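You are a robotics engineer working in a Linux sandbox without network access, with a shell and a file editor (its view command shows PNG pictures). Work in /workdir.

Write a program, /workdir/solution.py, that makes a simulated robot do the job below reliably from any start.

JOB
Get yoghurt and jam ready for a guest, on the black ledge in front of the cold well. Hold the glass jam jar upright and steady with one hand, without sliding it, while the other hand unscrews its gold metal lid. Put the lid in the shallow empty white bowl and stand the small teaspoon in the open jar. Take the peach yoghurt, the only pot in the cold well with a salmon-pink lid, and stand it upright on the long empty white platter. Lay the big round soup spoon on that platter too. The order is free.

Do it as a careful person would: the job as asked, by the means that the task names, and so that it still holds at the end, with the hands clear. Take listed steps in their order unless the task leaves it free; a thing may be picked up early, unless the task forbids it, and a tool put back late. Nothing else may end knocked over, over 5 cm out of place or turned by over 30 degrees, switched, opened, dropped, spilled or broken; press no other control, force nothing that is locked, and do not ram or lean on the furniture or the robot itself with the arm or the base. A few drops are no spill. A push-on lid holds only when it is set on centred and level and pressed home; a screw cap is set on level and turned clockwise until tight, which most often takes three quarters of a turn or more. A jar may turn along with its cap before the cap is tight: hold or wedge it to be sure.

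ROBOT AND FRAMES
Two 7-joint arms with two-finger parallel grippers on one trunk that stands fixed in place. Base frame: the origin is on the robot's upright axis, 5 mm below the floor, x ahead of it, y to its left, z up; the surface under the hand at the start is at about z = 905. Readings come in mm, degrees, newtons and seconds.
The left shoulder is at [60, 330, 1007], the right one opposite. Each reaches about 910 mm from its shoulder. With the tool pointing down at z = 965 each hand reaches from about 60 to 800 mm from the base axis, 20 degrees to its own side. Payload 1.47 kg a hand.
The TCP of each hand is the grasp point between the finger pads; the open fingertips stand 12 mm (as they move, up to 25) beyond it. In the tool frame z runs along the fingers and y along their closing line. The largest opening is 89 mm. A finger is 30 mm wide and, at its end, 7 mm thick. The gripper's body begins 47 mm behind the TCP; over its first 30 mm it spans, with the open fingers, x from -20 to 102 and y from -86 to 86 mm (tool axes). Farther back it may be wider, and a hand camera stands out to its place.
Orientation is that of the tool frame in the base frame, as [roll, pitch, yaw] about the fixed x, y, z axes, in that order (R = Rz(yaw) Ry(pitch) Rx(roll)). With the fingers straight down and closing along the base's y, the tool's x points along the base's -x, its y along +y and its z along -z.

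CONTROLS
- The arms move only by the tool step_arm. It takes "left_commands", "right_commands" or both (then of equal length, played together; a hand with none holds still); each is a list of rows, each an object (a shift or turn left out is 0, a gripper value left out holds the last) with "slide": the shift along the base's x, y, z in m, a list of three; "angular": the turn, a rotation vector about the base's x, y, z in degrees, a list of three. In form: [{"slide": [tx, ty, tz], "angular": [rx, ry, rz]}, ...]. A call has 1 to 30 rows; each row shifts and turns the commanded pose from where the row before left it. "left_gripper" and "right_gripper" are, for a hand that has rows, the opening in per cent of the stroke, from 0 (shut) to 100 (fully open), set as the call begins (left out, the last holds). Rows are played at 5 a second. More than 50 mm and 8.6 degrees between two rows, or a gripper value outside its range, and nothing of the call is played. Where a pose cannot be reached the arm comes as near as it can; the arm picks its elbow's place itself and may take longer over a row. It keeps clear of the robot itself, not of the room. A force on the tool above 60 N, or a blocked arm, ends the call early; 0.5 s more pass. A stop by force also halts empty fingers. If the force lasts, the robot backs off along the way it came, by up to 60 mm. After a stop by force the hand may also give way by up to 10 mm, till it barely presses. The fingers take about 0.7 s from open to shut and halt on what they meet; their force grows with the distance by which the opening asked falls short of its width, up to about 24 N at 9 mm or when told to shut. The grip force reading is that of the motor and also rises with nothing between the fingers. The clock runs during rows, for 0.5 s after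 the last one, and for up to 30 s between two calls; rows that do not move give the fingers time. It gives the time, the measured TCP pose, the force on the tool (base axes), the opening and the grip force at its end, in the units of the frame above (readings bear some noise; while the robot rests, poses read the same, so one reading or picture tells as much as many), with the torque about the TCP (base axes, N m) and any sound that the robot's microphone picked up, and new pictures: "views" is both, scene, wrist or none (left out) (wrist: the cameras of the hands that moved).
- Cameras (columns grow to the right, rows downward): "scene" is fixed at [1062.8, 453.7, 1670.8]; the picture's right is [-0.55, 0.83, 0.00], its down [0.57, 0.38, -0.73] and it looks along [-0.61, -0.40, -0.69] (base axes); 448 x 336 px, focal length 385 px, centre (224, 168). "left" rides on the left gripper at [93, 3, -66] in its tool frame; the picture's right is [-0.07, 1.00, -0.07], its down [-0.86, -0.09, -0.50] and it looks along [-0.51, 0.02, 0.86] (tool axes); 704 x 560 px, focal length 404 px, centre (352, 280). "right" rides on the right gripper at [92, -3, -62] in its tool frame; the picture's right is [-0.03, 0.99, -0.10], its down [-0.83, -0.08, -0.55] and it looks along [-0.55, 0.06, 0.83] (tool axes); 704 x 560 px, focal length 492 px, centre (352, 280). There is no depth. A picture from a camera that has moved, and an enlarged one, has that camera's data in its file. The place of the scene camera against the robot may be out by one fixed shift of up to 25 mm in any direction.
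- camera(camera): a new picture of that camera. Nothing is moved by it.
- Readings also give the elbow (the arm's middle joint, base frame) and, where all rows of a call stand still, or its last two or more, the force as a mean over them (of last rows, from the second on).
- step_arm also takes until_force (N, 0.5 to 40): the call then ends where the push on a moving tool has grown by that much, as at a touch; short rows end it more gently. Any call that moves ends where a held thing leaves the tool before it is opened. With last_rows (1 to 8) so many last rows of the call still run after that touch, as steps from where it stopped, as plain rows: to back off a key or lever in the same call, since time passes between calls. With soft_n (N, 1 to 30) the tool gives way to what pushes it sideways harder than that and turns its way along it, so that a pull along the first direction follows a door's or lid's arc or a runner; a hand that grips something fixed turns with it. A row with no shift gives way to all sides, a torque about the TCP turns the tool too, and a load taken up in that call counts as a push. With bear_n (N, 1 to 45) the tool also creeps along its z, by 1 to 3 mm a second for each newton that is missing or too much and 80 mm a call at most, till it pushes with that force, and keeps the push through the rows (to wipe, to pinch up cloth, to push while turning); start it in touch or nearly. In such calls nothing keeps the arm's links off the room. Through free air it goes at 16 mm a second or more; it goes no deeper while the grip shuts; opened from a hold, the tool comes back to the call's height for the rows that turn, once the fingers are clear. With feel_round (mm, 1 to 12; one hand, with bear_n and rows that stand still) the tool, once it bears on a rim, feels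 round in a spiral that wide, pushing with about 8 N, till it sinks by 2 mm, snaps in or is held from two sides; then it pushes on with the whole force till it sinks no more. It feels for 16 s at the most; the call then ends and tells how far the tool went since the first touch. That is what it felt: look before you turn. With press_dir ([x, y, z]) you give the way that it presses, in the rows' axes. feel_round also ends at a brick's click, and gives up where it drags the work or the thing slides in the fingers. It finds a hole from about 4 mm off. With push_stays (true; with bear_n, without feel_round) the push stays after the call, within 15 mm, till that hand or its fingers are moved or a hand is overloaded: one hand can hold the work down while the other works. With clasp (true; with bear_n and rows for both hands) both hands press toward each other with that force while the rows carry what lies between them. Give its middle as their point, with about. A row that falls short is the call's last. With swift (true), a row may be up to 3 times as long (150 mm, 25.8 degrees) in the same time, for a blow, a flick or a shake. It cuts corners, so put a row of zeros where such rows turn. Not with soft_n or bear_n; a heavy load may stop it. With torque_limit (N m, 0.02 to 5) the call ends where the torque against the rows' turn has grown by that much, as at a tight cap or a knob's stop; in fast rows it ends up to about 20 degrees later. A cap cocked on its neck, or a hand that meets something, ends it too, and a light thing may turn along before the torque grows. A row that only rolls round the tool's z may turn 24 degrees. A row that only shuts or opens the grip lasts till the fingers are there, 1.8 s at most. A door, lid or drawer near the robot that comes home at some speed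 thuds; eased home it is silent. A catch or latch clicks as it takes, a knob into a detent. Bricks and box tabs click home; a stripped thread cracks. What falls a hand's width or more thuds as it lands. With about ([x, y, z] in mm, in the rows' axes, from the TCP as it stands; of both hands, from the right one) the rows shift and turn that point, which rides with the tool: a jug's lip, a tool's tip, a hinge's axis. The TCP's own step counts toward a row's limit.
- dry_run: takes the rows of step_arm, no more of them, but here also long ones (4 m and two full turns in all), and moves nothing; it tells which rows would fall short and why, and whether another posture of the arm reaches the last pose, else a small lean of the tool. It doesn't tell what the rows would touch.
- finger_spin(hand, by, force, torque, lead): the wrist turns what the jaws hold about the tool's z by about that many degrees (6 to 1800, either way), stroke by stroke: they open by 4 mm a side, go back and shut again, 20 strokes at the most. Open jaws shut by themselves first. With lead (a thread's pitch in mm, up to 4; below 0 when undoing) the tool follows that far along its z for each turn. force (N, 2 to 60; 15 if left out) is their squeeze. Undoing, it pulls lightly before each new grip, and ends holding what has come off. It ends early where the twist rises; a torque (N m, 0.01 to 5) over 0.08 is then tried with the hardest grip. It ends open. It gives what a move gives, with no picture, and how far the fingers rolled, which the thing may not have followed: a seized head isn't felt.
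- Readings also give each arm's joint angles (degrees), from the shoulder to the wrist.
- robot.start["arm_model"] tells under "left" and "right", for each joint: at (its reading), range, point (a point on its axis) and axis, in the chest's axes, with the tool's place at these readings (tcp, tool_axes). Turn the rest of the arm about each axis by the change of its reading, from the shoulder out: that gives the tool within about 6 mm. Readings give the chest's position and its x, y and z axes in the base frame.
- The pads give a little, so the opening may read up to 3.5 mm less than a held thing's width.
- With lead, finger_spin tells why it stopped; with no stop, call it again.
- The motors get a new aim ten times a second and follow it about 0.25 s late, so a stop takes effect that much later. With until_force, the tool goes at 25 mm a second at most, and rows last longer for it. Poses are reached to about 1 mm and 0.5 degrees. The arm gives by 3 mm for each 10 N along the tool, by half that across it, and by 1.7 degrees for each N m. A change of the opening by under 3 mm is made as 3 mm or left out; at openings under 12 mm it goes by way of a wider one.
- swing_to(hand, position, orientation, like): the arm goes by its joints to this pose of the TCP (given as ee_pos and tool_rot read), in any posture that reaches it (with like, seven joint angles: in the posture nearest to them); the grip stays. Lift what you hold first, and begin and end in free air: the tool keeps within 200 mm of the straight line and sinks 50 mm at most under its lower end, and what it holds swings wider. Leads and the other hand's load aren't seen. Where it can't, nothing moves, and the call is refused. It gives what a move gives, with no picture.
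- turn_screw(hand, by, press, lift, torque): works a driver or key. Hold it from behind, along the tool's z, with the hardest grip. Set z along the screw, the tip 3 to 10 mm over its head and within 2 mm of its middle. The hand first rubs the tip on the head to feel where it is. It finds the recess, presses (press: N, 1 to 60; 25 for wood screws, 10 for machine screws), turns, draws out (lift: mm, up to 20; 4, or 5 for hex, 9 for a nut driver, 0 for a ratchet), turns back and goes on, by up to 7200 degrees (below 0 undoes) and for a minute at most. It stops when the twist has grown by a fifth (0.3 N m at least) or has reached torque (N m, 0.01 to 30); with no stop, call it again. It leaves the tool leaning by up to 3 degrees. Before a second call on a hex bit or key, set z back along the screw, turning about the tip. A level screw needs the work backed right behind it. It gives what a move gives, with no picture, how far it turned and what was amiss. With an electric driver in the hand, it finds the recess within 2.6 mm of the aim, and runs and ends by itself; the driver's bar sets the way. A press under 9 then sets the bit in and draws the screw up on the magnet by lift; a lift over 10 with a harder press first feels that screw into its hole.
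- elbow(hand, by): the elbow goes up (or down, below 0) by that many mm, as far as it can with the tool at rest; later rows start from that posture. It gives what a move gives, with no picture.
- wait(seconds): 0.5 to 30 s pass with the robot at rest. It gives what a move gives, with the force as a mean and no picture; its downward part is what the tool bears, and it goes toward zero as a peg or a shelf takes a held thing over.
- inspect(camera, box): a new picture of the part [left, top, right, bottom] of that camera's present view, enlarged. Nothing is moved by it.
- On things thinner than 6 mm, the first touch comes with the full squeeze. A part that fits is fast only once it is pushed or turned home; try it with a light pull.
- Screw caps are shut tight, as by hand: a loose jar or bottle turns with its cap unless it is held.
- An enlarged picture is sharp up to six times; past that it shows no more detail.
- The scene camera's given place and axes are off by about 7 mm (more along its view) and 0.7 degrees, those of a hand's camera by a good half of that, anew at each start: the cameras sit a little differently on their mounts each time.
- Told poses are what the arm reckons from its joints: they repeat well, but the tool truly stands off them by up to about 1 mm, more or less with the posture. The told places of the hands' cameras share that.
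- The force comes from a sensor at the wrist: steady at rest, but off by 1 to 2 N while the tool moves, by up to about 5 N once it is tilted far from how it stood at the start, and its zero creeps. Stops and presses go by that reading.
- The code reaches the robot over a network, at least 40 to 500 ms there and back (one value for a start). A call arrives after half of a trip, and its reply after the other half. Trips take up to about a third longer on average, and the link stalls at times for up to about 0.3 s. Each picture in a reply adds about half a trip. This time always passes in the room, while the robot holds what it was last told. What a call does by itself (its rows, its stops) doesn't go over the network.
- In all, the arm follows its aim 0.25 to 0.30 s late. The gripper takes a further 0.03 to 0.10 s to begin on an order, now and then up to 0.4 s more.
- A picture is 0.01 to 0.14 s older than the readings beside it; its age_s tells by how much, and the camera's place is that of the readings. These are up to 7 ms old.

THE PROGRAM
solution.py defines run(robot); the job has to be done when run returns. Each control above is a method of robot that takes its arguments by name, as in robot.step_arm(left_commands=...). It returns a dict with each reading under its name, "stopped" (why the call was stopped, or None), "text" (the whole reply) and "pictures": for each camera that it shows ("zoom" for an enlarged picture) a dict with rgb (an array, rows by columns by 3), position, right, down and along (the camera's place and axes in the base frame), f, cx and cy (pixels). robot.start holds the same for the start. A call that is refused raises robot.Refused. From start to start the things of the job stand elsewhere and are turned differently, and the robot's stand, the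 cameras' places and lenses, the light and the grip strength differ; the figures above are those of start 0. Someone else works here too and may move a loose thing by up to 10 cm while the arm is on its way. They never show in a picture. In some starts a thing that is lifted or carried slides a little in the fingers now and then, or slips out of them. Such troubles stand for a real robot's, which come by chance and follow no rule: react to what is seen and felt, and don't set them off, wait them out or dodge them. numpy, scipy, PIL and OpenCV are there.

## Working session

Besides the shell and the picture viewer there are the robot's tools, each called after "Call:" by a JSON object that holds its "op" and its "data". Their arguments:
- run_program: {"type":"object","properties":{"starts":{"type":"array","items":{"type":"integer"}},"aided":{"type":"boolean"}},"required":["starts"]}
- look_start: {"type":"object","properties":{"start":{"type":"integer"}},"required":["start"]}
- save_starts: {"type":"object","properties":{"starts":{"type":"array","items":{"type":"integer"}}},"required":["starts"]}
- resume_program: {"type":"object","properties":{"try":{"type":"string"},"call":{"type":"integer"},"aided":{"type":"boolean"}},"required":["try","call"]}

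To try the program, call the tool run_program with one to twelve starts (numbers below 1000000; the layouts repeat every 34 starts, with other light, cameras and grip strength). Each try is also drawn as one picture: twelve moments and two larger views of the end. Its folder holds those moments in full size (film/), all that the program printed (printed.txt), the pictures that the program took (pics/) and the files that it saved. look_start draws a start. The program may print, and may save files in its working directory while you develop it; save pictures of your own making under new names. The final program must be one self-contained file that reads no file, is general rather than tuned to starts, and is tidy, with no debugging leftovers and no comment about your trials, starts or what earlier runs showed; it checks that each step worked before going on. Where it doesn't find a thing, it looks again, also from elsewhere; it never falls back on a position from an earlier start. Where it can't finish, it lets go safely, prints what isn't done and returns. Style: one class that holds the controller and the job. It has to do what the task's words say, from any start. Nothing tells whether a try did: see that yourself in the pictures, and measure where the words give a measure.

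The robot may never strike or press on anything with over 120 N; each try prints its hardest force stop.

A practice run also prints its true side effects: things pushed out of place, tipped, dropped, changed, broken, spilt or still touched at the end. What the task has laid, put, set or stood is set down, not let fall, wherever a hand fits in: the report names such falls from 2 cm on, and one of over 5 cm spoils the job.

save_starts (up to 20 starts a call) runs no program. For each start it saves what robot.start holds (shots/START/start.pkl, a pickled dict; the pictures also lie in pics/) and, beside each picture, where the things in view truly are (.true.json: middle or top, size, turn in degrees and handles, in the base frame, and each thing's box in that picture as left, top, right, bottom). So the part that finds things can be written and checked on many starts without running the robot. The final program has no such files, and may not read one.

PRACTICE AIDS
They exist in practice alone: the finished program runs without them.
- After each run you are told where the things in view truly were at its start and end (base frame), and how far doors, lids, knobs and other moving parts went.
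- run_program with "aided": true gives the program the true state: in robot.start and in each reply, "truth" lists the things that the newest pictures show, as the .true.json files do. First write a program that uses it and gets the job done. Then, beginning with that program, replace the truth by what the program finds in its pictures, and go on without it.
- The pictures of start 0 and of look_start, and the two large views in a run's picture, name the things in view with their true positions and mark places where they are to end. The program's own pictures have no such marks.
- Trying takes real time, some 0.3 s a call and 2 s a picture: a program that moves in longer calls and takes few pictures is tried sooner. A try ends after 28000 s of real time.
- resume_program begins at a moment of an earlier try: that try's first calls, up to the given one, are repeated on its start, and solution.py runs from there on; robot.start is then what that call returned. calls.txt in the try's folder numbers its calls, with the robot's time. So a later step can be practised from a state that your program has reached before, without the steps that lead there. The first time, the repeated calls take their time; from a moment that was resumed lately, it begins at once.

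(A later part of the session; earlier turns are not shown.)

```bash
cd /workdir && cat src/c_motion.py
```

```text
class Breakfast:
    """The controller of both arms and the job that it does."""

    def __init__(self, robot):
        self.robot = robot
        self.state = robot.start
        self.arms = {hand: read_arm_model(robot.start, hand) for hand in SIDE}
        self.command = {hand: self.pose(hand) for hand in SIDE}
        self.mount = {hand: self.camera_mount(hand) for hand in SIDE}
        self.mount_error = {hand: np.zeros(6) for hand in SIDE}
        self.random = np.random.default_rng(0)
        self.table = 905.0
        self.room = {"counter": Block(np.array([900.0, 0.0]), 0.0, (680.0, 2000.0), 0.0, self.table + 125)}
        self.places = {}
        self.held = None
        self.setbacks = 0         # how often the present step has gone wrong
        self.dead_ends = []       # a thing and a hand, for each time that it couldn't bring the thing home
        self.ways_out = []        # hands that have reached in, each with the pose to which it backs out
        self.lost = set(BULK)     # things that have to be looked for
        self.fallen = set()       # things that fell and have yet to be set down by hand
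        self.hard_to_see = set()  # things that a close look missed although they were in their place

    # ------------------------------------------------------------------------ readings

    def pose(self, hand):
        rot = Rotation.from_euler("xyz", self.state[hand + "_tool_rot"], degrees=True)
        return np.array(self.state[hand + "_ee_pos"]), rot.as_matrix()

    def joints(self, hand):
        return np.radians(self.state[hand + "_joint angles"])

    def opening(self, hand):
        return self.state[hand + "_width"]

    def force(self, hand):
        return np.array(self.state[hand + "_force"])

    def bearing(self, hand, point):
        """The heading from a hand's shoulder to a point."""
        return heading_of(point[:2] - self.arms[hand]["point"][1, :2])

    def stretch(self, hand, points):
        """The level distance from a hand's shoulder to points."""
        return np.linalg.norm(points[..., :2] - self.arms[hand]["point"][1, :2], axis=-1)

    def holds(self, hand):
        return self.held is not None and self.held.hand == hand

    def grips(self, hand, name):
        return WIDTHS[name][0] < self.opening(hand) < WIDTHS[name][1]

    # ------------------------------------------------------------------------ planning

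    def whim(self):
        """A random bonus for a choice; it grows with the setbacks, so that new attempts go other ways."""
        return 12 * max(self.setbacks - 1, 0) * self.random.normal()

    def tool_balls(self, hand):
        balls = hand_balls(self.opening(hand))
        return np.vstack([balls, self.held.balls]) if self.holds(hand) else balls

    def room_gap(self, centres, radii, ignore=()):
        gaps = [(block_distance(block, centres) - radii).min(-1)
                for name, block in self.room.items() if name not in ignore]
        return np.min(gaps, axis=0)

    def hand_gap(self, poses, opening, ignore=()):
        """The least gap between the room and a hand at these poses."""
        balls = hand_balls(opening)
        return self.room_gap(np.array([p + balls[:, :3] @ r.T for p, r in poses]), balls[:, 3], ignore).min()

    def arm_gap(self, hand, joints, reaching=False):
        """Per posture, the least gap to the other arm, the trunk and the room, which a reaching hand may touch."""
        balls, other = self.tool_balls(hand), OTHER[hand]
        centres, radii = arm_balls(self.arms[hand], joints, balls)
        theirs, their_radii = arm_balls(self.arms[other], self.joints(other), self.tool_balls(other))
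        between = cdist(centres.reshape(-1, 3), theirs[0]) - their_radii
        to_other = (between.min(1).reshape(centres.shape[:2]) - radii).min(1)
        to_shoulder = (np.linalg.norm(centres - theirs[0, 0], axis=-1) - radii).min(1) - 128
        to_trunk = (np.linalg.norm(centres[..., :2] - [-124, 0], axis=-1) - radii).min(1) - 30
        count = len(radii) - reaching * len(balls)
        return np.min([self.room_gap(centres[:, :count], radii[:count]), to_other - 10, to_shoulder, to_trunk], axis=0)

    def track(self, hand, joints, poses):
        """Follow the poses from each posture. Gives the last postures and how comfortable each way is."""
        arm = self.arms[hand]
        joints = np.atleast_2d(joints)
        comfort = np.full(len(joints), 30.0)
        for pose in [poses[0], *subdivide(poses[0], poses[1:], 50, 15)]:
            moved, there = inverse(arm, joints, pose, 8)
            there &= np.abs(moved - joints).max(1) < 0.7
            gap = self.arm_gap(hand, moved, reaching=True)
            elbow = forward(arm, moved)[2][:, 3, 2] - arm["point"][1, 2]
            comfort = np.where(there, np.min([comfort, joint_margin(arm, moved) - 4, gap - 5, elbow / 3 - 10], 0), -1)
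            joints = moved
            if comfort.max() < 0:
                break
        return joints, comfort

    def plain_posture(self, hand, pose):
        """Roughly the posture for a pose with the elbow up and nothing twisted."""
        swivel = self.bearing(hand, pose[0] - 250 * pose[1][:, 2]) * self.arms[hand]["axis"][0, 2]
        return np.radians([swivel, 10, 0, 100, 0, 70, 0])

    def oddness(self, hand, joints, pose):
        off = np.degrees(joints - self.plain_posture(hand, pose))
        return np.linalg.norm(off * [0.1, 0, 0.1, 0, 0.08, 0.05, 0.02], axis=-1)

    def posture(self, hand, poses):
        """The best posture at the first pose from which straight moves lead through the rest, and its merit."""
        arm = self.arms[hand]
        scatter = self.random.normal(size=(48, 7)) * np.radians([25, 20, 25, 20, 60, 25, 90])
        seeds = np.clip(self.plain_posture(hand, poses[0]) + scatter, *arm["range"].T)
        joints, there = inverse(arm, seeds, poses[0], 25)
        if not there.any():
            return None, -np.inf
        joints = joints[there]
        comfort = self.track(hand, joints, poses)[1]
        merit = np.where(comfort > 0, comfort - self.oddness(hand, joints, poses[0]), -np.inf)
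        return (joints[merit.argmax()] if comfort.max() > 0 else None), merit.max()

    def joint_route(self, hand, goal, clearance):
        """Postures between which the arm swings freely from where it is to the goal, or None."""
        arm, ends = self.arms[hand], np.array([self.joints(hand), goal])
        end_gaps = self.arm_gap(hand, ends)

        def free(first, last):
            leg = np.linspace(first, last, 3 + int(np.abs(last - first).max() / 0.05))
            needed = (end_gaps - 3 + 40 * cdist(leg[:, :6], ends[:, :6])).min(1)
            return (self.arm_gap(hand, leg) > np.minimum(needed, clearance)).all()

        def nudged(joints):
            tcp, tool = (rows[0] for rows in forward(arm, joints)[:2])
            shift, twist = self.random.normal(size=(2, 3)) * [[45], [12]]
            return inverse(arm, joints, (tcp + shift + 45 * (UP - tool[:, 2]), turn(twist) @ tool), 10)[0][0]

        if free(*ends):
            return [goal]
        trees = [[ends[0]]], [[ends[1]]]
        for side in (0, 1) * 80:
            branch = trees[side][int(len(trees[side]) * self.random.random() ** 2)]
            joints = nudged(branch[-1])
            if joint_margin(arm, joints) > 4 and free(branch[-1], joints):
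                trees[side].append([*branch, joints])
                for other in trees[1 - side][:1] + trees[1 - side][1:][-2:]:
                    if free(joints, other[-1]):
                        return [*branch, joints, *other[::-1]][::1 - 2 * side][1:]
        return None

    def in_reach(self, hand, poses):
        """Whether the controller itself finds that straight moves lead through the poses."""
        rows = self.rows(hand, subdivide(self.command[hand], poses, 200, 40))[:30]
        return "fall short" not in self.robot.dry_run(**{hand + "_commands": rows})["text"]

    # ------------------------------------------------------------------------ moving

    def rows(self, hand, poses):
        return [{"slide": ((p1 - p0) / 1000).tolist(), "angular": turn_between(r0, r1).tolist()}
                for (p0, r0), (p1, r1) in zip([self.command[hand], *poses], poses)]

    def move(self, hand, poses, step=30.0, angle=8.0, settle=0, **options):
        """Straight moves through the poses, step mm a row. Tells whether the hand got to the last one."""
        path = subdivide(self.command[hand], poses, step, angle) + [poses[-1]] * settle
        for first in range(0, len(path), 30):
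            part = path[first:first + 30]
            self.state = self.robot.step_arm(**{hand + "_commands": self.rows(hand, part)}, **options)
            if self.state["stopped"] or "out of reach" in self.state["text"]:
                self.command[hand] = self.pose(hand)
                return False
            self.command[hand] = part[-1]
        return True

    def shift(self, hand, vector, **options):
        position, rot = self.command[hand]
        return self.move(hand, [(position + vector, rot)], **options)

    def grip(self, hand, opening):
        """Drive the fingers toward an opening and give the one at which they stand."""
        percent = float(np.clip(100 * opening / STROKE, 0, 100))
        self.state = self.robot.step_arm(**{hand + "_commands": [{}], hand + "_gripper": percent})
        return self.opening(hand)

    def swing(self, hand, joints, splits=2):
        """Go by the joints to a posture, in halves where the controller refuses the whole."""
        tcp, tool = forward(self.arms[hand], joints)[:2]
        angles = Rotation.from_matrix(tool[0]).as_euler("xyz", degrees=True)
        try:
            self.state = self.robot.swing_to(hand=hand, position=tcp[0].tolist(), orientation=angles.tolist(),
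                                             like=np.degrees(joints).tolist())
        except self.robot.Refused:
            middle = (self.joints(hand) + joints) / 2
            return splits > 0 and self.swing(hand, middle, splits - 1) and self.swing(hand, joints, splits - 1)
        arrived = not self.state["stopped"] and np.linalg.norm(self.pose(hand)[0] - tcp[0]) < 5
        self.command[hand] = (tcp[0], tool[0]) if arrived else self.pose(hand)
        return arrived

    def travel(self, hand, goal):
        """Bring an empty hand through free air to a posture. Tells whether it got there."""
        route = None if goal is None else self.joint_route(hand, goal, 25) or self.joint_route(hand, goal, 12)
        if route is None:
            return False
        for joints in route:
            start = self.joints(hand)
            count = 1 + int(np.abs(joints - start)[:6].max() / 1.2)
            if not all(self.swing(hand, stop) for stop in np.linspace(start, joints, count + 1)[1:]):
                return False
        return True

    def park(self, hand):
        """Bring an empty hand out of the way, if it has a free route, and open its fingers there."""
        pose = np.array([270.0, 560.0 * SIDE[hand], self.table + 280]), aim(45 * SIDE[hand], 10)
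        for _ in range(3):
            if np.linalg.norm(self.pose(hand)[0] - pose[0]) < 30 or self.travel(hand, self.posture(hand, [pose])[0]):
                if self.opening(hand) < STROKE - 3:
                    self.grip(hand, STROKE)
                return
            log("TROUBLE", "park failed", hand)

    # ------------------------------------------------------------------------ cameras

    def camera_mount(self, hand):
        """The pose of a hand's camera in its tool frame."""
        picture = self.robot.start["pictures"][hand]
        position, rot = self.pose(hand)
        axes = np.array([picture["right"], picture["down"], picture["along"]]).T
        return rot.T @ (picture["position"] - position), rot.T @ axes

    def view_pose(self, hand, point, distance, heading, lean):
        """The tool pose that shows a point a little above the picture's middle, clear of the fingers."""
        rot = aim(heading, lean)
        offset, axes = self.mount[hand]
        return point - rot @ (offset + axes @ [0.0, -0.1 * distance, distance]), rot
```

```bash
cd /workdir && cat src/bb_shapes.py
```

```text
# ---------------------------------------------------------------------------- finding things

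# A thing's outline (points over its foot, outward normals), the picture layer in which it stands out,
# whether it is known to be the brighter side, the turn after which it looks the same, and the way it faces.
Shape = namedtuple("Shape", "points normals layer brighter period face", defaults=[UP])
# Where a shape stands: the middle of its foot, its heading, its scale and how well it fits the pictures.
Place = namedtuple("Place", "shape foot yaw scale score")


def ellipse(middle, long, wide, height, count, span=360, facing=1):
    angles = np.radians((np.arange(count) + 0.5) * span / count - span / 2)
    points = np.column_stack([middle + long * np.cos(angles), wide * np.sin(angles), np.full(count, height)])
    normals = np.column_stack([wide * np.cos(angles), long * np.sin(angles), np.zeros(count)])
    return points, facing * normals / np.linalg.norm(normals, axis=1, keepdims=True)


def edge(start, end, normal, count):
    return np.linspace(start, end, count), np.tile(normal, (count, 1))


def outline(parts, layer, brighter, period):
    return Shape(*(np.vstack(rows) for rows in zip(*parts)), layer, brighter, period)


def spoon_outline(length, scoop, width, height):
    end, neck = 4 - length / 2, length / 2 - scoop - 4
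    butt = ellipse(end, -4, length / 28, 2.5, 6, 120, facing=-1)
    sides = [edge((end, k * length / 28, 2.5), (neck, k * length / 60, 0.9 * height), (0, k, 0), 20) for k in (-1, 1)]
    head = ellipse((length - scoop) / 2, scoop / 2, width / 2, 0.8 * height, 46, 320)
    return outline([butt, *sides, head], "light", False, 360)


def tilted(shape, rot, shift=0.0):
    return shape._replace(points=shape.points @ rot.T + shift, normals=shape.normals @ rot.T, face=rot @ shape.face)


SHAPES = {
    "platter": outline([edge((-150, 87.5 * k, 20), (150, 87.5 * k, 20), (0, k, 0), 30) for k in (-1, 1)]
                       + [edge((162 * k, -75, 20), (162 * k, 75, 20), (k, 0, 0), 24) for k in (-1, 1)],
                       "light", True, 180),
    "bowl": outline([ellipse(0, 76, 76, 48, 90)], "light", True, 0),
    "lid": outline([ellipse(0, 30.5, 30.5, 13, 60)], "warmth", True, 0),
    "pot": outline([ellipse(0, 36.5, 36.5, 66, 60), ellipse(0, 17.5, 17.5, 66, 40, facing=-1)], "warmth", True, 0),
    "jar": outline([ellipse(0, 28, 28, 102, 60), ellipse(0, 25, 25, 102, 60)], "light", False, 0),
    "soup spoon": spoon_outline(177, 48, 47, 18),
    "teaspoon": spoon_outline(140, 46, 29, 14),
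}
# The teaspoon's handle as it leans more or less on the jar's rim, over the jar's foot.
STANDING = [tilted(outline([edge((-35, 2.7 * k, 0), (30, 4.9 * k, 0), (0, k, 0), 22) for k in (-1, 1)], "light", False, 360),
                   turn([0, lean - 90, 0]), [22, 0, 103]) for lean in (25, 20, 15, 10)]
FAINT_EDGE = 0.05


def agreement(slope, brighter):
    """Slopes (complex) brought to about unit length; where the sign doesn't count, their angle is doubled."""
    unit = slope * (1 / np.hypot(np.abs(slope), FAINT_EDGE))
    return -unit if brighter else unit ** 2


def edge_field(views, layer, grid, brighter):
    """The edges on which the views agree, on a level grid."""
    cell = grid[1, 0, 0] - grid[0, 0, 0]
    fields = []
    for view in views:
        along_x, along_y = np.gradient(cv2.GaussianBlur(sample(view, layer, grid), (5, 5), 0.8), cell)
        fields.append(agreement(along_x + 1j * along_y, brighter))
    return mean_seen(fields, doubt=0.5).astype(np.complex64)


def search(views, shape, z, low, high, ground, count):
    """The best places for a shape at height z, its middle over a block and between the corners low and high."""
    size = np.linalg.norm(shape.points[:, :2], axis=1).max()
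    cell = 2.5 if size > 100 else 1.5
    grid = plane(np.subtract(low, size), np.add(high, size), z + shape.points[:, 2].mean(), cell)
    padded = [fft.next_fast_len(n) for n in grid.shape[:2]]
    spectrum = fft.fft2(edge_field(views, shape.layer, grid, shape.brighter), padded)
    best, best_yaw = np.full(grid.shape[:2], -1.0), np.zeros(grid.shape[:2])
    for yaw in np.arange(0, max(shape.period, 1), np.degrees(2.5 * cell / size)):
        points, normals = (rows @ turn(yaw * UP).T for rows in shape[:2])
        kernels = np.zeros((2, *padded), np.complex64)
        np.add.at(kernels, (2 * np.arange(len(points)) // len(points), *np.round(points[:, :2] / cell).astype(int).T),
                  (normals[:, 0] + 1j * normals[:, 1]) ** (1 if shape.brighter else 2) * 2 / len(points))
        score = fft.ifft2(spectrum * fft.fft2(kernels).conj()).real.min(0)[:grid.shape[0], :grid.shape[1]]
        best_yaw[score > best] = yaw
        best = np.maximum(best, score)
    inside = (grid[..., :2] >= low).all(-1) & (grid[..., :2] <= high).all(-1)
    best[~inside | (plan_distance(ground, grid) > -5)] = -1
    places = []
    while len(places) < count and best.max() > 0.1:
        peak = np.unravel_index(best.argmax(), best.shape)
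        places.append(refine(views, Place(shape, at(grid[peak], z), best_yaw[peak], 1.0, 0.0)))
        best[np.linalg.norm(grid - grid[peak], axis=-1) < 25] = -1
    return sorted(places, key=lambda place: -place.score)


def stands(place):
    return place.shape.face[2] < 0.6


def axes_of(place):
    """The axes of a thing that lies level or dips along its length."""
    return turn(place.yaw * UP) @ turn([0, np.degrees(np.arcsin(place.shape.face[0])), 0])


def laid_out(place):
    rot = turn(place.yaw * UP)
    return place.foot + place.shape.points * [place.scale, place.scale, 1] @ rot.T, place.shape.normals @ rot.T


def overlap(place, other):
    """The share of an outline that runs along another."""
    return np.mean(cdist(laid_out(place)[0][:, :2], laid_out(other)[0][:, :2]).min(1) < 6)


def share_seen(view, place):
    return np.isfinite(sample(view, "light", laid_out(place)[0][None])).mean()


def fit_along(views, place):
    """For each point of an outline, from -1 to 1: how well the pictures' edges follow it there, to within 1 mm."""
    shape, (points, normals) = place.shape, laid_out(place)
    tangents = np.cross(turn(place.yaw * UP) @ shape.face, normals)
    cross = points[:, None] + np.stack([normals, -normals, tangents, -tangents], 1)
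    slopes = [[sample(view, shape.layer, cross + off * normals[:, None]) @ np.array([1, -1, 1j, -1j]) / 2
               for view in views] for off in (-1, 0, 1)]
    return mean_seen(agreement(np.array(slopes), shape.brighter).real.max(0))


def fit_score(views, place):
    """From about 0 to 1: the fit of the half of the outline that fits worse."""
    return float(min(half.mean() for half in np.array_split(fit_along(views, place), 2)))


def refine(views, place):
    """Slide and turn an outline onto the nearest edges; with several views, also raise and size it."""
    offsets = np.arange(-6, 6.01, 0.25)
    play = np.array([20, 20, 2.5, 10, 0.03] if len(views) > 1 else [20, 20, 0.01, 10, 0.0001])
    change, start, shape = np.zeros(5), place, place.shape
    for window in (4, 2.5, 1.5, 1.2):
        points, normals = laid_out(place)
        arms = (points - place.foot) * [1, 1, 0]
        normal_matrix, pull = np.diag(play ** -2.0), -change / play ** 2
        for view in views:
            profile = sample(view, shape.layer, points[:, None] + offsets[:, None] * normals[:, None])
            slope = -4 * ndimage.gaussian_filter1d(profile, 2.5, axis=1, order=1, mode="nearest")
            slope = np.nan_to_num(slope if shape.brighter else np.abs(slope))
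            peaks = (slope > FAINT_EDGE) & (slope == ndimage.maximum_filter1d(slope, 3, axis=1))
            appeal = peaks * np.minimum(slope, 0.25) * np.exp(-0.5 * (offsets / window) ** 2)
            sight = points - view["pose"][0]
            rates = np.column_stack([normals[:, :2], -np.sum(sight * normals, 1) / np.minimum(sight[:, 2], -1),
                                     np.radians(np.cross(arms, normals)[:, 2]), np.sum(arms * normals, 1)])
            weighted = rates.T * appeal.max(1)
            normal_matrix += weighted @ rates
            pull += weighted @ offsets[appeal.argmax(1)]
        change += np.linalg.solve(normal_matrix, pull)
        place = Place(shape, start.foot + change[:3], start.yaw + change[3], start.scale + change[4], 0.0)
    return place._replace(score=fit_score(views, place))


def propped(views, place):
    """The best fit near a place for a long thing that may lie aslant on a rim."""
    shapes = [tilted(place.shape, turn([0, pitch, 0])) for pitch in range(-24, 25, 6)]
    return max((refine(views, place._replace(shape=shape, foot=place.foot + rise * UP))
                for shape in shapes for rise in (0, 6)), key=lambda place: place.score + place.shape.face[2])


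def best_line(field, grid, headings, low, high):
    """The heading and offset (low to high) of the straight edge that gets brighter along that heading."""
    best = []
    for heading in headings:
        offset = np.round((grid @ toward(heading) - low) / 2).astype(int)
        within = (offset >= 0) & (offset < (high - low) / 2)
        votes = np.bincount(offset[within], -(field[within] * np.exp(-1j * np.radians(heading))).real)
        best.append((votes.max(), heading, low + 2 * votes.argmax()))
    return max(best)[1:]


def lid_hue(view, place):
    """The hue of a pot's lid against its own white label: 0 is red, 60 yellow."""
    points = laid_out(place)[0][:60]
    middle = points.mean(0)
    coloured, white = (np.nanmedian(sample(view, "rgb", middle + np.multiply.outer(rings, points - middle)), (0, 1))
                       for rings in ([0.57, 0.9], [0.4, 0.43]))
    red, green, blue = coloured / (white + 1)
    return np.degrees(np.arctan2(0.866 * (green - blue), red - (green + blue) / 2))


# ---------------------------------------------------------------------------- the things of the job

# Where each thing is to end.
HOME = {"soup spoon": "platter", "lid": "bowl", "pot": "platter", "teaspoon": "jar"}
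# For each spoon, the one for which it may be mistaken.
SPOONS = {"soup spoon": "teaspoon", "teaspoon": "soup spoon"}
# Length, width, corner radius and height.
BULK = {"platter": (326, 176, 10, 22), "bowl": (152, 152, 76, 50), "jar": (72, 72, 36, 103), "lid": (62, 62, 31, 14),
        "pot": (72, 72, 36, 66), "soup spoon": (177, 46, 20, 18), "teaspoon": (140, 29, 14, 14)}
# The heights over the ledge at which a thing may stand.
LEVELS = {"platter": (0,), "bowl": (0,), "jar": (0,), "lid": (92, 3), "pot": (-130, 2),
          "soup spoon": (0, 6), "teaspoon": (0, 6)}
# The score from which an outline counts as found.
LEAST_SCORE = {"platter": 0.6, "bowl": 0.6, "jar": 0.58, "lid": 0.72, "pot": 0.52, "soup spoon": 0.63, "teaspoon": 0.66}
# The hue of the peach yoghurt's lid.
SALMON = 10
# The openings between which the fingers have hold of a thing.
WIDTHS = {"jar": (62, 80), "lid": (54, 68), "pot": (50, 80), "soup spoon": (2, 53), "teaspoon": (2, 35)}
# A thing in a hand: its foot, its axes and its balls in the tool frame.
Held = namedtuple("Held", "name hand foot axes balls")


def load_balls(name):
    """A carried thing as rows of (x, y, z, radius) over its foot."""
    long, wide, _, height = BULK[name]
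    if long > wide:
        return np.array([(x, 0, height / 2, height / 2) for x in np.linspace(-0.45, 0.45, 9) * long]
                        + [(long / 2 - 23, k * (wide - height) / 2, height / 2, height / 2) for k in (-1, 1)])
    return np.array([(*((long / 2 - 7) * toward(heading)[:2]), z, 7)
                     for heading in range(0, 360, 30) for z in (7, height - 7)])
```

```bash
cd /workdir && cat src/a_geometry.py src/b_vision.py; cat dev/build.sh dev/trace.py dev/inject.py
```

```text
"""Yoghurt and jam for a guest: two arms, their hand cameras and their wrist force sensors.

Lengths are in mm, angles in degrees (joint angles in radians), all in the base frame.
A pose is a pair (position, rotation matrix).
"""
from collections import namedtuple
from itertools import combinations, product

import cv2
import numpy as np
from scipy import fft, ndimage
from scipy.optimize import least_squares
from scipy.spatial.distance import cdist
from scipy.spatial.transform import Rotation

UP = np.array([0.0, 0.0, 1.0])
SIDE = {"left": 1, "right": -1}
OTHER = {"left": "right", "right": "left"}
STROKE = 89.0

# An upright block with rounded corners: middle (x, y), heading, half sizes, corner radius, top,
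# and the slope at which its sides draw in below the top.
Block = namedtuple("Block", "xy yaw half radius top taper", defaults=[0.0])


# ---------------------------------------------------------------------------- geometry

def turn(vector):
    return Rotation.from_rotvec(vector, degrees=True).as_matrix()


def turn_between(first, second):
    return Rotation.from_matrix(second @ first.T).as_rotvec(degrees=True)


def toward(heading):
    return np.array([np.cos(np.radians(heading)), np.sin(np.radians(heading)), 0.0])


def heading_of(vector):
    return float(np.degrees(np.arctan2(vector[1], vector[0])))


def wrap(angle):
    return (angle + 180.0) % 360.0 - 180.0


def at(xy, z):
    return np.array([xy[0], xy[1], z], float)


def aim(heading, lean=0.0):
    """Tool axes with the camera side toward the heading and the fingers leaning that way."""
    return turn(heading * UP) @ turn([0.0, -lean, 0.0]) @ np.diag([1.0, -1.0, -1.0])


def backed(pose, distance):
    """The pose from which the tool gets to this one by going so far along its fingers."""
    return pose[0] - distance * pose[1][:, 2], pose[1]


def subdivide(start, poses, step, angle):
    """Poses along straight legs from start, no more than step and angle apart."""
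    result = []
    for (p0, r0), (p1, r1) in zip([start, *poses], poses):
        swing = turn_between(r0, r1)
        count = int(np.ceil(max(np.linalg.norm(p1 - p0) / step, np.linalg.norm(swing) / angle, 0.5)))
        result += [(p0 + (p1 - p0) * k / count, turn(swing * k / count) @ r0) for k in range(1, count + 1)]
    return result


def plan_distance(block, points):
    """Distance of points from a block's outline as seen from above, negative inside."""
    local = np.abs((points[..., :2] - block.xy) @ turn(block.yaw * UP)[:2, :2]) - block.half + block.radius
    return np.linalg.norm(np.maximum(local, 0), axis=-1) + np.minimum(local.max(-1), 0) - block.radius


def block_distance(block, points):
    above = points[..., 2] - block.top
    side = plan_distance(block, points) - block.taper * np.minimum(above, 0)
    return np.hypot(np.maximum(side, 0), np.maximum(above, 0)) + np.minimum(np.maximum(side, above), 0)


def way_clear(points, blocks, space):
    """The least level shift that leaves this much space between the points and the blocks."""
    shifts = [size * toward(heading) for size in range(0, 50, 5) for heading in range(0, 360, 20)]
    return max(shifts, key=lambda shift: min([space, *(plan_distance(block, points + shift).min() for block in blocks)]))


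def rise_over(block, centres, radii):
    """How far balls have to be raised to pass over a block."""
    side = np.maximum(plan_distance(block, centres), 0)
    rise = block.top + np.sqrt(np.maximum(radii ** 2 - side ** 2, 0)) - centres[..., 2]
    return np.where(side < radii, rise, -np.inf)


# ---------------------------------------------------------------------------- the robot's shape

def read_arm_model(start, hand):
    model = start["arm_model"][hand]
    chest, origin = np.array(start["chest axes"]).T, np.array(start["chest position"])
    axes = np.array(model["axis"]) @ chest.T
    return {"at": np.radians(model["at"]), "range": np.radians(model["range"]),
            "point": np.array(model["point"]) @ chest.T + origin,
            "axis": axes / np.linalg.norm(axes, axis=1, keepdims=True),
            "tcp": chest @ model["tcp"] + origin,
            "tool": Rotation.from_matrix(chest @ np.array(model["tool_axes"]).T).as_matrix()}


def forward(arm, joints):
    """Tool positions, tool axes, joint points and joint axes for rows of joint angles."""
    joints = np.atleast_2d(joints)
    rot, shift = np.tile(np.eye(3), (len(joints), 1, 1)), np.zeros((len(joints), 3))
    points, axes = [], []
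    for point, axis, angle in zip(arm["point"], arm["axis"], (joints - arm["at"]).T[..., None, None]):
        points.append(rot @ point + shift)
        axes.append(rot @ axis)
        cross = np.array([[0, -axis[2], axis[1]], [axis[2], 0, -axis[0]], [-axis[1], axis[0], 0]])
        rot = rot @ (np.eye(3) + np.sin(angle) * cross + (1 - np.cos(angle)) * (cross @ cross))
        shift = points[-1] - rot @ point
    return rot @ arm["tcp"] + shift, rot @ arm["tool"], np.stack(points, 1), np.stack(axes, 1)


def inverse(arm, seeds, pose, rounds):
    """Joint angles near each seed that give the pose, and which of them got there."""
    joints = np.array(np.atleast_2d(seeds), float)
    for _ in range(rounds):
        tcp, tool, points, axes = forward(arm, joints)
        twist = Rotation.from_matrix(pose[1] @ tool.transpose(0, 2, 1)).as_rotvec()
        miss = np.concatenate([(pose[0] - tcp) / 300, twist], 1)
        there = np.linalg.norm(miss, axis=1) < 1e-3
        if there.all():
            break
        rates = np.concatenate([np.cross(axes, tcp[:, None] - points) / 300, axes], 2)
        step = (rates @ np.linalg.solve(rates.transpose(0, 2, 1) @ rates + 1e-3 * np.eye(6), miss[..., None]))[..., 0]
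        step *= 0.4 / np.maximum(np.abs(step).max(1, keepdims=True), 0.4)
        joints = np.clip(joints + step, *arm["range"].T)
    return joints, there


def joint_margin(arm, joints):
    """Degrees left to the nearest joint limit, a nearly straight elbow counting as one."""
    room = np.minimum(joints - arm["range"][:, 0], arm["range"][:, 1] - joints).min(-1)
    return np.minimum(np.degrees(room), np.degrees(joints[..., 3]) - 32)


def fingertip(opening):
    """How far the fingertips stand beyond the TCP; they swing on 55 mm links."""
    return np.sqrt(55.0 ** 2 - (opening / 2 - 9.0) ** 2) - 30.0


def hand_balls(opening):
    """The hand as rows of (x, y, z, radius) in the tool frame."""
    half, tip = opening / 2, fingertip(opening)
    splay = np.arcsin((half - 9.0) / 55.0) + 0.4
    finger = [(x, half + 3.5, tip - z, 3.5) for x in (-12, 0, 12) for z in (3, 13, 23, 33)]
    finger += [(0, half + 6, tip - 15, 8), (0, half + 6, tip - 28, 8), (0, half + 9, tip - 43, 10),
               (0, half + 18, tip - 53, 10), (0, half + 26, tip - 62, 11)]
    finger += [(0, 35 + link * np.sin(splay), link * np.cos(splay) - 92, 10) for link in (16, 32, 48)]
    body = [(0, 14, -79, 37), (0, 8, -110, 38), (0, 0, -145, 40)]
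    body += [(x, y, -55, 12) for x in (-22, 22) for y in (11, 33)]
    camera = [(91, 5, -80, 19), (65, 0, -104, 11)]
    rear_box = [(-51, 11, z, 7) for z in (-86, -110)]
    one_side = np.array(finger + body + camera + rear_box, float)
    return np.vstack([one_side, one_side * [1, -1, 1, 1]])


def arm_balls(arm, joints, tool_balls):
    """Centres and radii of balls that enclose the arm and its hand, for rows of joint angles."""
    tcp, tool, points, axes = forward(arm, joints)

    def foot(origin, direction, point):
        return origin + direction * np.sum((point - origin) * direction, 1, keepdims=True)

    shoulder, elbow, wrist = points[:, 1], points[:, 3], points[:, 5]
    upper, fore = foot(shoulder, axes[:, 2], elbow), foot(wrist, axes[:, 4], elbow)
    flange = foot(tcp, tool[:, :, 2], wrist)
    inward, outward = axes[:, 1] * arm["axis"][0, 2], -axes[:, 3] * arm["axis"][0, 2]
    links = [(shoulder, 60), (shoulder + 75 * inward, 60), (0.6 * shoulder + 0.4 * upper + 65 * inward, 60)]
    links += [(shoulder + (upper - shoulder) * k, 62) for k in (0.3, 0.55, 0.8)]
    links += [(elbow + k * outward, 56) for k in (-10, 80)]
    links += [(fore + (wrist - fore) * k + aside * outward, 54)
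              for k, aside in ((0.25, 75), (0.3, 0), (0.5, 0), (0.65, 0), (0.8, 20))]
    links += [(wrist + k * arm["axis"][0, 2] * axes[:, 5], 46) for k in (-58, -15, 30)]
    links += [(flange + k * tool[:, :, 2], 46) for k in (0, 35, 70)]
    on_tool = tcp[:, None] + tool_balls[:, :3] @ tool.transpose(0, 2, 1)
    centres = np.concatenate([np.stack([centre for centre, _ in links], 1), on_tool], 1)
    return centres, np.concatenate([[radius for _, radius in links], tool_balls[:, 3]])


# ---------------------------------------------------------------------------- pictures

def make_view(picture, hand):
    """A picture with its camera; 'told' is the camera's pose before any correction."""
    told = np.array(picture["position"], float), np.array([picture[k] for k in ("right", "down", "along")]).T
    rgb = np.asarray(picture["rgb"], np.float32)
    return {"hand": hand, "told": told, "pose": told, "f": picture["f"],
            "centre": np.array([picture["cx"], picture["cy"]]) - 0.5, "free": np.ones(rgb.shape[:2], np.uint8),
            "rgb": rgb, "light": 0.25 * np.sqrt(rgb.mean(-1) + 4),
            "warmth": cv2.GaussianBlur(1.5 * np.log((rgb[..., 0] + 16) / (rgb[..., 1:].min(-1) + 16)), (0, 0), 0.8)}


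def corrected(pose, error):
    """A camera's pose after a shift and a turn along its own axes."""
    return pose[0] + pose[1] @ error[:3], pose[1] @ turn(error[3:])


def project(view, points):
    local = (points - view["pose"][0]) @ view["pose"][1]
    return view["centre"] + view["f"] * local[..., :2] / np.maximum(local[..., 2:], 1.0)


def sight_lines(view, pixels, rot):
    local = np.column_stack([(pixels - view["centre"]) / view["f"], np.ones(len(pixels))])
    return local / np.linalg.norm(local, axis=1, keepdims=True) @ rot.T


def hide_balls(view, centres, radii):
    """The view without the pixels that these balls cover."""
    free, depths = view["free"].copy(), (centres - view["pose"][0]) @ view["pose"][1][:, 2]
    for pixel, depth, radius in zip(project(view, centres), depths, radii):
        if depth > radius + 15:
            cv2.circle(free, tuple(pixel.astype(int).tolist()), int(view["f"] * radius / depth), 0, -1)
    return dict(view, free=free)


def sample(view, layer, points):
    """A layer of a picture at a grid of points in the room; NaN where the view doesn't show them."""
    pixels = project(view, points).astype(np.float32)
    values = cv2.remap(view[layer], pixels, None, cv2.INTER_LINEAR, borderMode=cv2.BORDER_REPLICATE)
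    values[cv2.remap(view["free"], pixels, None, cv2.INTER_NEAREST) == 0] = np.nan
    return values


def plane(low, high, z, cell):
    """A level grid of points; rows run along x and columns along y."""
    x, y = np.meshgrid(np.arange(low[0], high[0], cell), np.arange(low[1], high[1], cell), indexing="ij")
    return np.dstack([x, y, np.full(x.shape, z)])


def mean_seen(layers, doubt=0.0):
    """The mean over views that ignores NaN; doubt draws what few views show toward zero."""
    layers = np.asarray(layers)
    return np.nansum(layers, 0) / (np.isfinite(layers).sum(0) + doubt + 1e-6)


def match_views(views):
    """Features that two views share, as (index, index, pixels, pixels)."""
    sift, matcher = cv2.SIFT_create(1500, contrastThreshold=0.02), cv2.BFMatcher()
    features = []
    for view in views:
        grey = np.clip(255 * (view["rgb"].mean(-1) / 255) ** 0.7, 0, 255).astype(np.uint8)
        points, codes = sift.detectAndCompute(grey, view["free"])
        features.append((np.array([point.pt for point in points]) - 0.25, codes))
    matches = []
    for i, j in combinations([k for k, (pixels, _) in enumerate(features) if len(pixels) > 10], 2):
        pairs = np.array([(a.queryIdx, a.trainIdx) for a, b in matcher.knnMatch(features[i][1], features[j][1], 2)
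                          if a.distance < 0.75 * b.distance], int).reshape(-1, 2)
        here, there = features[i][0][pairs[:, 0]], features[j][0][pairs[:, 1]]
        points, miss = cross_lines(views, [view["pose"] for view in views], (i, j, here, there))
        good = np.flatnonzero((np.abs(miss) < 16) & (points[:, 2] > 700) & (points[:, 2] < 1030))
        if len(good) >= 6:
            good = good[::1 + len(good) // 80]
            matches.append((i, j, here[good], there[good]))
    return matches


def cross_lines(views, poses, match):
    """Where the sight lines of matched features cross, and by how many pixels they miss each other."""
    i, j, here, there = match
    a, b = sight_lines(views[i], here, poses[i][1]), sight_lines(views[j], there, poses[j][1])
    base, normal = poses[j][0] - poses[i][0], np.cross(a, b)
    size = np.linalg.norm(normal, axis=1) + 1e-9
    reach = np.sum(np.cross(base, b) * normal, 1) / size ** 2
    spread = np.hypot(np.linalg.norm(np.cross(base, a), axis=1), np.linalg.norm(np.cross(base, b), axis=1))
    return poses[i][0] + a * reach[:, None], views[i]["f"] * (normal @ base) / (spread + 1e-9)


def on_plane(view, pixels, pose, z):
    lines = sight_lines(view, pixels, pose[1])
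    return (pose[0] + lines * (z - pose[0][2]) / np.minimum(lines[:, 2:], -0.01))[:, :2]


def speckles(view):
    """The pixels of the small light grains in the dark stone."""
    fine, ground = (cv2.GaussianBlur(np.log(view["rgb"].mean(-1) + 12), (0, 0), sigma) for sigma in (1.0, 2.5))
    blob = fine - ground
    around = cv2.dilate(fine, cv2.circle(np.zeros((11, 11), np.uint8), (5, 5), 5, 1))
    peaks = (blob == cv2.dilate(blob, np.ones((7, 7)))) & (fine > around + 0.08) & (around < np.log(110))
    peaks &= ndimage.binary_erosion(view["free"], iterations=3)
    rows, columns = np.nonzero(peaks)
    best = np.argsort(-blob[rows, columns])[:150]
    rows, columns = rows[best], columns[best]

    def vertex(before, after):
        return 0.5 * (before - after) / (before + after - 2 * blob[rows, columns] - 1e-9)

    return np.column_stack([columns + vertex(blob[rows, columns - 1], blob[rows, columns + 1]),
                            rows + vertex(blob[rows - 1, columns], blob[rows + 1, columns])])


def match_speckles(views, grains, poses, z, within):
    """Speckles that two views put on the same spot of the level z, as (index, index, pixels, pixels)."""
    spots = [on_plane(view, pixels, pose, z) for view, pixels, pose in zip(views, grains, poses)]
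    matches = []
    for i, j in combinations(range(len(views)), 2):
        here, there = np.nonzero(cdist(spots[i], spots[j]) < within)
        if len(here) >= 3:
            matches.append((i, j, grains[i][here], grains[j][there]))
    return matches


def calibrate(views, rough_level):
    """From overlapping views: how each camera truly sits on its mount, and the height of the ledge."""
    features, grains = match_views(views), [speckles(view) for view in views]
    mount_play, arm_play = np.array([2.5, 2.5, 4.5, 0.25, 0.25, 0.25]), np.repeat([0.5, 0.06], 3)

    def poses_for(x):
        errors = dict(zip(SIDE, x[1:13].reshape(2, 6) * mount_play))
        return errors, [corrected(view["told"], errors[view["hand"]] + own * arm_play)
                        for view, own in zip(views, x[13:].reshape(-1, 6))]

    def misses(x, shared):
        poses, z = poses_for(x)[1], rough_level + 20 * x[0]
        apart = [on_plane(views[i], here, poses[i], z) - on_plane(views[j], there, poses[j], z)
                 for i, j, here, there in shared]
        return np.concatenate([[0.0], *(cross_lines(views, poses, match)[1] for match in features),
                               *(gap.ravel() for gap in apart)])

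    def improved(x, shared, tolerance):
        miss = misses(x, shared)
        slopes = np.array([(misses(x + nudge, shared) - miss) / 0.01 for nudge in 0.01 * np.eye(len(x))])
        weighted = slopes / (tolerance * (1 + (miss / tolerance) ** 2)) ** 2
        return x - np.linalg.solve(weighted @ slopes.T + np.eye(len(x)), weighted @ miss + x)

    x = np.zeros(13 + 6 * len(views))
    for tolerance in (6, 3, 1.5, 1):
        x = improved(x, [], tolerance)
    poses = poses_for(x)[1]
    x[0] = max(np.arange(-1.5, 1.5, 0.05), key=lambda rise: sum(
        len(match[2]) for match in match_speckles(views, grains, poses, rough_level + 20 * rise, 3)))
    for tolerance in (4, 2, 1, 0.7, 0.7):
        shared = match_speckles(views, grains, poses_for(x)[1], rough_level + 20 * x[0], 2.5 * tolerance)
        x = improved(x, shared, tolerance)
    return poses_for(x)[0], rough_level + 20 * x[0], sum(len(match[2]) for match in shared)


cd /workdir; cat src/a_geometry.py src/b_vision.py src/bb_shapes.py src/c_motion.py src/d_job.py dev/trace.py > solution.py; python3 -c "import solution"


# ---- development wrapper
import builtins, json, time as _time, traceback
def log(*a):
    with open('log.txt','a') as f: builtins.print(*a,file=f)
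NAMES={'apricot jam jar':'jar','lid':'lid','teaspoon':'tea','peach yoghurt pot':'pot','spare platter':'platter','soup spoon':'soup','spare bowl':'bowl'}
class Trace:
    def __init__(s,r):
        s.b=None;s.r=r;s.start=r.start;s.Refused=r.Refused;s.n=0;s.T={};s.note(r.start)
    def note(s,t):
        for x in t.get('truth') or []:
            if x['name'] in NAMES and 'centre' in x:
                k=NAMES[x['name']];o=s.T.get(k)
                if o is None or np.abs(np.subtract(o['centre'],x['centre'])).max()>1.5 or abs(o['tilt']-x['tilt'])>1 or abs(o['yaw']-x['yaw'])>2:
                    s.slide(k,x,t)
                    log('      TRUE',k,[int(v) for v in x['centre']],x['yaw'],x['tilt'],x['foot_top_z'],x.get('handles',''));s.T[k]=x
    def slide(s,k,x,t):
        h=s.b and s.b.held
        if h and h.name.startswith(k) and h.hand+'_ee_pos' in t:
            R=Rotation.from_euler('xyz',t[h.hand+'_tool_rot'],degrees=True).as_matrix();p=np.array(t[h.hand+'_ee_pos'])
            ax=R@h.axes
            log('      INHAND',k,(R.T@(np.array(x['centre'])-p)-h.foot-h.axes[:,2]*BULK[h.name][3]/2).round(1),'tilt',x['tilt'],round(np.degrees(np.arccos(min(ax[2,2],1)))),'w',t[h.hand+'_width'])
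    def __getattr__(s,name):
        def call(**k):
            try: t=getattr(s.r,name)(**k)
            except s.r.Refused as e:
                log('REFUSED',name,str(e)[:300]);raise
            s.n+=1
            h=k.get('hand') or ('left' if 'left_commands' in k else 'right')
            extra=[l[:200] for l in t['text'].split('\n') if not l.startswith(('left_','right_','time_s','chest','left joints','right joints','taken'))]
            opt={a:b for a,b in k.items() if not a.endswith('commands') and a not in('hand','position','orientation','like')}
            who='/'.join(f.name for f in traceback.extract_stack()[-4:-1])
            if h+'_ee_pos' in t:
                log(s.n,who,h[0],len(k.get(h+'_commands',[])),opt or '','t',t['time_s'],t[h+'_ee_pos'],[round(v) for v in t[h+'_tool_rot']],'F',t[h+'_force'],'w',t[h+'_width'],t[h+'_grasp_force'],'q',[round(v) for v in t[h+'_joint angles']],('off %d'%np.abs(np.subtract(k['like'],t[h+'_joint angles'])).max()) if 'like' in k else '',t['stopped'] or '',extra or '')
            else: log(s.n,who,name,opt or '',extra or '')
            s.note(t)
            return t
        return call
def run(robot):
    t=Trace(robot);c=_time.process_time()
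    t.b=Breakfast(t);t.b.run()
    log('cpu',_time.process_time()-c)

# ---- dev: injected drops. DROPS = {name: share of the carry}
_move=Breakfast.move
def move(s,hand,poses,step=30.0,angle=8.0,settle=0,**o):
    if s.holds(hand) and step==28 and s.held.name in DROPS:
        share=DROPS.pop(s.held.name);n=max(1,round(share*len(poses)))
        if _move(s,hand,poses[:n],step,angle,0,**o):
            log('INJECT',s.held.name);s.grip(hand,s.opening(hand)+14);s.state=s.robot.wait(seconds=0.5);s.grip(hand,0)
        return False
    return _move(s,hand,poses,step,angle,settle,**o)
Breakfast.move=move
```

```bash
cd /workdir && cat dev/l.sh dev/s.sh; ls runs | tail -8; W=190 sh dev/l.sh runs/024_start111 INJECT 110
```

```text
# usage: l.sh dir [from-pattern] [maxlines]
grep -v -e swing -e snapshot -e in_reach -e lid_comes -e roll/ -e '^FIND' -e '^POTS' $1/log.txt | sed -n "/${2:-GRASP}/,\$p" | sed -e 's/ q \[[^]]*\]//' -e "s/'until_force'/uf/" -e "s/'[a-z]*_gripper'/g/" -e 's/\(\.[0-9][0-9]\)[0-9]*/\1/g' -e 's/, /,/g' | cut -c1-${W:-190} | head -${3:-200}
# summary of runs: s.sh runs/015*
for d in "$@"; do echo "== $d"; head -${P:-8} $d/printed.txt | cut -c1-150; grep -e '^GRASP' -e '^CARRY' -e '^TROUBLE' -e '^SLIPPED' -e '^JARPLAN' -e REFUSED -e 'leant' -e 'hardest' -e 'thud' -e '^cpu' $d/log.txt | sed -e 's/np.float64//g' -e 's/  */ /g' -e 's/, /,/g' | cut -c1-${W:-110}; done
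023_start111
023_start112
023_start113
024_start107
024_start108
024_start109
024_start110
024_start111
INJECT soup spoon
75 carry/move/grip l 1 {g: 23.48} t 121.0 [484.0,175.4,961.1] [-180,0,-94] F [-0.1,-0.2,0.1] w 20.7 0.0   
      INHAND soup [-4.8 -1.  31.2] tilt 7 0 w 20.7
      TRUE soup [486,188,914] -94.0 7 [894.0,933.0] [[487.0,212.0,910.0]]
76 deliver/carry/move r 0 {'seconds': 0.5} t 122.1 [269.7,-559.3,1184.3] [-180,-10,-45] F [0.0,-0.2,0.1] w 88.8 0.2   
77 carry/move/grip l 1 {g: 0.0} t 123.2 [484.0,175.4,961.0] [-180,0,-94] F [-0.5,0.0,0.1] w 0.0 22.8   
TROUBLE the soup spoon didn't get to the platter
SLIPPED soup spoon [485. 183. 936.]
NOTE soup spoon [484.8 186.8 905.9] 266.0 0.98 0.75
GRASP soup spoon left [484.2 179.1 931.7] -94 0 [-8. -0.  8.]
88 take_flat/approach/grip l 1 {g: 100.0} t 143.3 [484.4,179.1,1031.8] [-180,0,-94] F [0.1,-0.3,0.3] w 88.8 0.0   
CONFIRM soup spoon [ 0.3 -1.2  0. ] -0.4 0.86 seen 1.0
NOTE soup spoon [485.1 185.6 905.9] 265.7 0.98 0.79
91 take_flat/approach/grip l 1 {g: 24.71} t 146.1 [484.4,179.1,1031.8] [-180,0,-94] F [0.3,-0.4,0.2] w 21.9 0.1   
92 feel_down/move/move l 1  t 146.9 [484.7,177.9,1032.0] [-180,0,-94] F [0.0,-0.1,0.3] w 21.9 0.0   
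93 feel_down/move/move l 16 {uf: 3} t 150.8 [484.4,177.7,953.7] [-180,0,-94] F [-0.4,0.0,0.0] w 21.9 0.0   
94 feel_down/move/move l 7 {uf: 3} t 152.8 [484.8,177.9,936.1] [-180,0,-94] F [-0.4,0.0,-0.1] w 21.9 0.1   
95 feel_down/move/move l 17 {uf: 3} t 157.1 [484.5,178.1,920.3] [-180,0,-94] F [-0.2,-0.1,0.6] w 21.9 0.1  stopped in row 17 (left hand): the force on the tool changed by as much as was aske
FELT soup spoon -11.4
96 shift/move/move l 1  t 157.9 [484.5,178.1,920.3] [-180,0,-94] F [-0.3,-0.1,0.4] w 21.9 0.0   
CONFIRM soup spoon [ 0.2  0.1 -0. ] -0.2 0.61 seen 0.67
NOTE soup spoon [485.3 185.7 905.9] 265.5 0.98 0.16
99 take_flat/close_on/grip l 1 {g: 0.0} t 160.2 [484.5,178.1,920.4] [-180,0,-94] F [0.2,0.1,0.5] w 6.9 27.0   
CARRY soup spoon left 47 3 [496. 298. 909.] -95 top 70
101 carry/move/move l 6  t 162.3 [484.3,178.0,961.1] [-180,0,-94] F [0.0,-0.1,-0.3] w 5.1 26.7   
      INHAND soup [-4.5  0.3 28.6] tilt 8 6 w 5.1
      TRUE soup [485,191,927] -93.0 8 [907.0,948.0] [[486.0,216.0,924.0]]
102 carry/move/move l 20  t 164.0 [488.4,214.1,961.5] [180,1,-95] F [-0.2,-0.4,0.1] w 0.0 22.4  stopped in row 6 (left hand): the held thing left the tool; the commanded pose is now the meas
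      INHAND soup [ 2.3 -7.1 52.1] tilt 17 5 w 0.0
      TRUE soup [496,221,904] -96.0 17 [888.0,921.0] [[498.0,245.0,904.0]]
TROUBLE the soup spoon didn't get to the platter
SLIPPED soup spoon [489. 222. 947.]
NOTE soup spoon [495.5 220.4 893.7] 262.8 0.98 0.72
GRASP soup spoon left [492.8 230.6 918.7] -97 0 [10. -4.  7.]
113 take_flat/approach/grip l 1 {g: 100.0} t 184.2 [492.7,231.0,1018.6] [180,0,-97] F [-0.1,-0.5,-0.1] w 88.8 0.1   
CONFIRM soup spoon [ 0.3 -0.8  0. ] 0.4 0.81 seen 1.0
NOTE soup spoon [495.8 219.5 893.7] 263.2 0.98 0.78
116 take_flat/approach/grip l 1 {g: 24.71} t 186.7 [492.7,231.0,1018.6] [180,0,-97] F [-0.4,-0.6,0.1] w 21.6 0.0   
117 feel_down/move/move l 1  t 187.5 [493.1,229.9,1018.4] [180,0,-97] F [-0.4,-0.6,-0.1] w 21.6 0.1   
118 feel_down/move/move l 16 {uf: 3} t 191.4 [493.1,229.5,940.3] [180,0,-97] F [0.0,-0.6,0.3] w 21.6 0.1   
119 feel_down/move/move l 7 {uf: 3} t 193.5 [493.0,229.5,923.8] [180,0,-97] F [-0.4,-0.1,0.0] w 21.6 0.0   
120 feel_down/move/move l 17 {uf: 3} t 195.4 [493.2,229.3,920.2] [180,0,-97] F [-0.4,-0.5,0.7] w 21.6 0.0  stopped in row 6 (left hand): the force on the tool changed by as much as was asked
FELT soup spoon 1.5
121 shift/move/move l 1  t 196.2 [493.3,229.3,920.3] [180,0,-97] F [-0.2,-0.2,0.5] w 21.6 0.0   
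CONFIRM soup spoon [ 0.7 -0.6 -0. ] -0.5 0.77 seen 0.79
NOTE soup spoon [496.4 219.  893.7] 262.7 0.98 0.4
124 take_flat/close_on/grip l 1 {g: 0.0} t 198.7 [493.3,229.3,920.3] [180,0,-97] F [-0.5,-0.2,0.0] w 8.4 27.7   
      TRUE soup [494,221,904] -94.0 17 [888.0,920.0] [[496.0,246.0,904.0]]
CARRY soup spoon left 75 3 [494. 298. 922.] 70 top 71
126 carry/move/move l 6  t 200.8 [492.8,229.5,962.5] [180,0,-97] F [-0.5,-0.6,-0.1] w 8.4 28.4   
      INHAND soup [-1.5 -1.3  3.9] tilt 22 0 w 8.4
      TRUE soup [493,221,941] -94.0 22 [905.0,976.0] [[495.0,246.0,946.0]]
127 carry/move/move l 30  t 207.5 [492.7,283.8,962.7] [180,0,35] F [-0.1,-0.5,-0.6] w 2.7 25.0   
      INHAND soup [-4.4 -3.9  5.1] tilt 94 0 w 2.7
      TRUE soup [495,290,940] 46.0 94 [893.0,987.0] [[478.0,273.0,947.0]]
128 carry/move/move l 9  t 209.9 [492.5,298.3,962.5] [180,0,70] F [-0.5,-0.2,-0.7] w 2.7 25.1   
      INHAND soup [-5.  -3.4  4.9] tilt 94 0 w 2.7
      TRUE soup [491,304,940] 81.0 94 [893.0,987.0] [[487.0,281.0,947.0]]
CONFIRM platter [ 0.7 -0.1 -0. ] 0.0 0.84 seen 0.31
131 feel_down/move/move l 1  t 212.1 [492.6,298.3,962.5] [180,0,70] F [-0.6,-0.4,-0.4] w 2.7 24.4   
132 feel_down/move/move l 4 {uf: 3} t 213.3 [493.4,298.5,957.9] [180,0,70] F [0.0,-0.1,-0.1] w 2.7 25.1  stopped in row 3 (left hand): the force on the tool changed by as much as was asked; 
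      INHAND soup [-4.6 -4.5  4.3] tilt 95 0 w 2.7
      TRUE soup [491,305,936] 81.0 95 [892.0,980.0] [[487.0,281.0,942.0]]
FELT platter 35.7
TROUBLE the left hand met something on its way to the platter
133 back_out/move/move l 1  t 214.2 [492.5,297.0,963.0] [180,0,70] F [-0.2,0.0,0.0] w 2.7 24.9   
      INHAND soup [-4.7 -3.5  4.4] tilt 95 0 w 2.7
      TRUE soup [491,303,941] 82.0 95 [897.0,985.0] [[487.0,279.0,947.0]]
NOTE platter [509.6 270.5 890.8] 85.1 1.00 0.95
CARRY soup spoon left 41 3 [494. 297. 922.] 70 top 71
151 carry/move/move l 1  t 243.6 [492.8,297.0,962.6] [180,0,71] F [-0.3,-0.4,-0.1] w 2.7 24.9   
152 carry/move/move l 20  t 248.2 [492.8,296.9,961.6] [180,0,71] F [-0.2,-0.4,-0.3] w 2.7 25.0   
      INHAND soup [-4.6 -3.8  5. ] tilt 94 0 w 2.7
      TRUE soup [491,303,939] 82.0 94 [894.0,984.0] [[487.0,279.0,946.0]]
CONFIRM platter [-0.3  0.   0. ] 0.2 0.81 seen 0.3
155 feel_down/move/move l 1  t 250.4 [492.8,296.9,961.6] [180,0,71] F [-0.2,-0.1,-0.3] w 2.7 25.0   
156 feel_down/move/move l 4 {uf: 3} t 251.7 [493.1,296.8,955.7] [180,0,71] F [-0.3,-0.2,-0.2] w 2.7 24.3  stopped in row 4 (left hand): the force on the tool changed by as much as was asked;
      INHAND soup [-4.8 -4.1  4.1] tilt 94 0 w 2.7
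      TRUE soup [491,303,934] 82.0 94 [895.0,974.0] [[487.0,279.0,939.0]]
FELT platter 33.5
TROUBLE the left hand met something on its way to the platter
157 back_out/move/move l 1  t 252.6 [494.5,297.7,961.3] [180,0,71] F [-0.2,-0.1,-0.6] w 2.7 25.0   
      INHAND soup [-4.5 -3.6  3.7] tilt 94 0 w 2.7
      TRUE soup [493,304,940] 82.0 94 [901.0,979.0] [[489.0,280.0,945.0]]
158 shift/move/move l 30 {uf: 3} t 255.7 [494.9,297.9,950.3] [180,0,71] F [-0.3,-0.2,0.1] w 2.7 25.4  stopped in row 4 (left hand): the force on the tool changed by as much as was asked; the
      TRUE soup [493,304,930] 82.0 93 [895.0,964.0] [[489.0,280.0,933.0]]
159 run/withdraw/grip l 1 {g: 25.50} t 256.8 [493.9,297.5,950.7] [180,0,71] F [-0.2,0.0,0.1] w 22.8 0.1   
      TRUE soup [476,303,904] 86.0 17 [888.0,921.0] [[474.0,279.0,904.0]]
160 shift/move/move l 10  t 259.4 [493.6,298.1,1051.1] [180,0,71] F [-0.2,-0.3,0.1] w 22.8 0.1   
162 withdraw/park/grip l 1 {g: 100.0} t 263.4 [270.0,560.0,1172.0] [180,-10,45] F [-0.2,-0.2,0.0] w 88.8 0.1   
cpu 29.17
```

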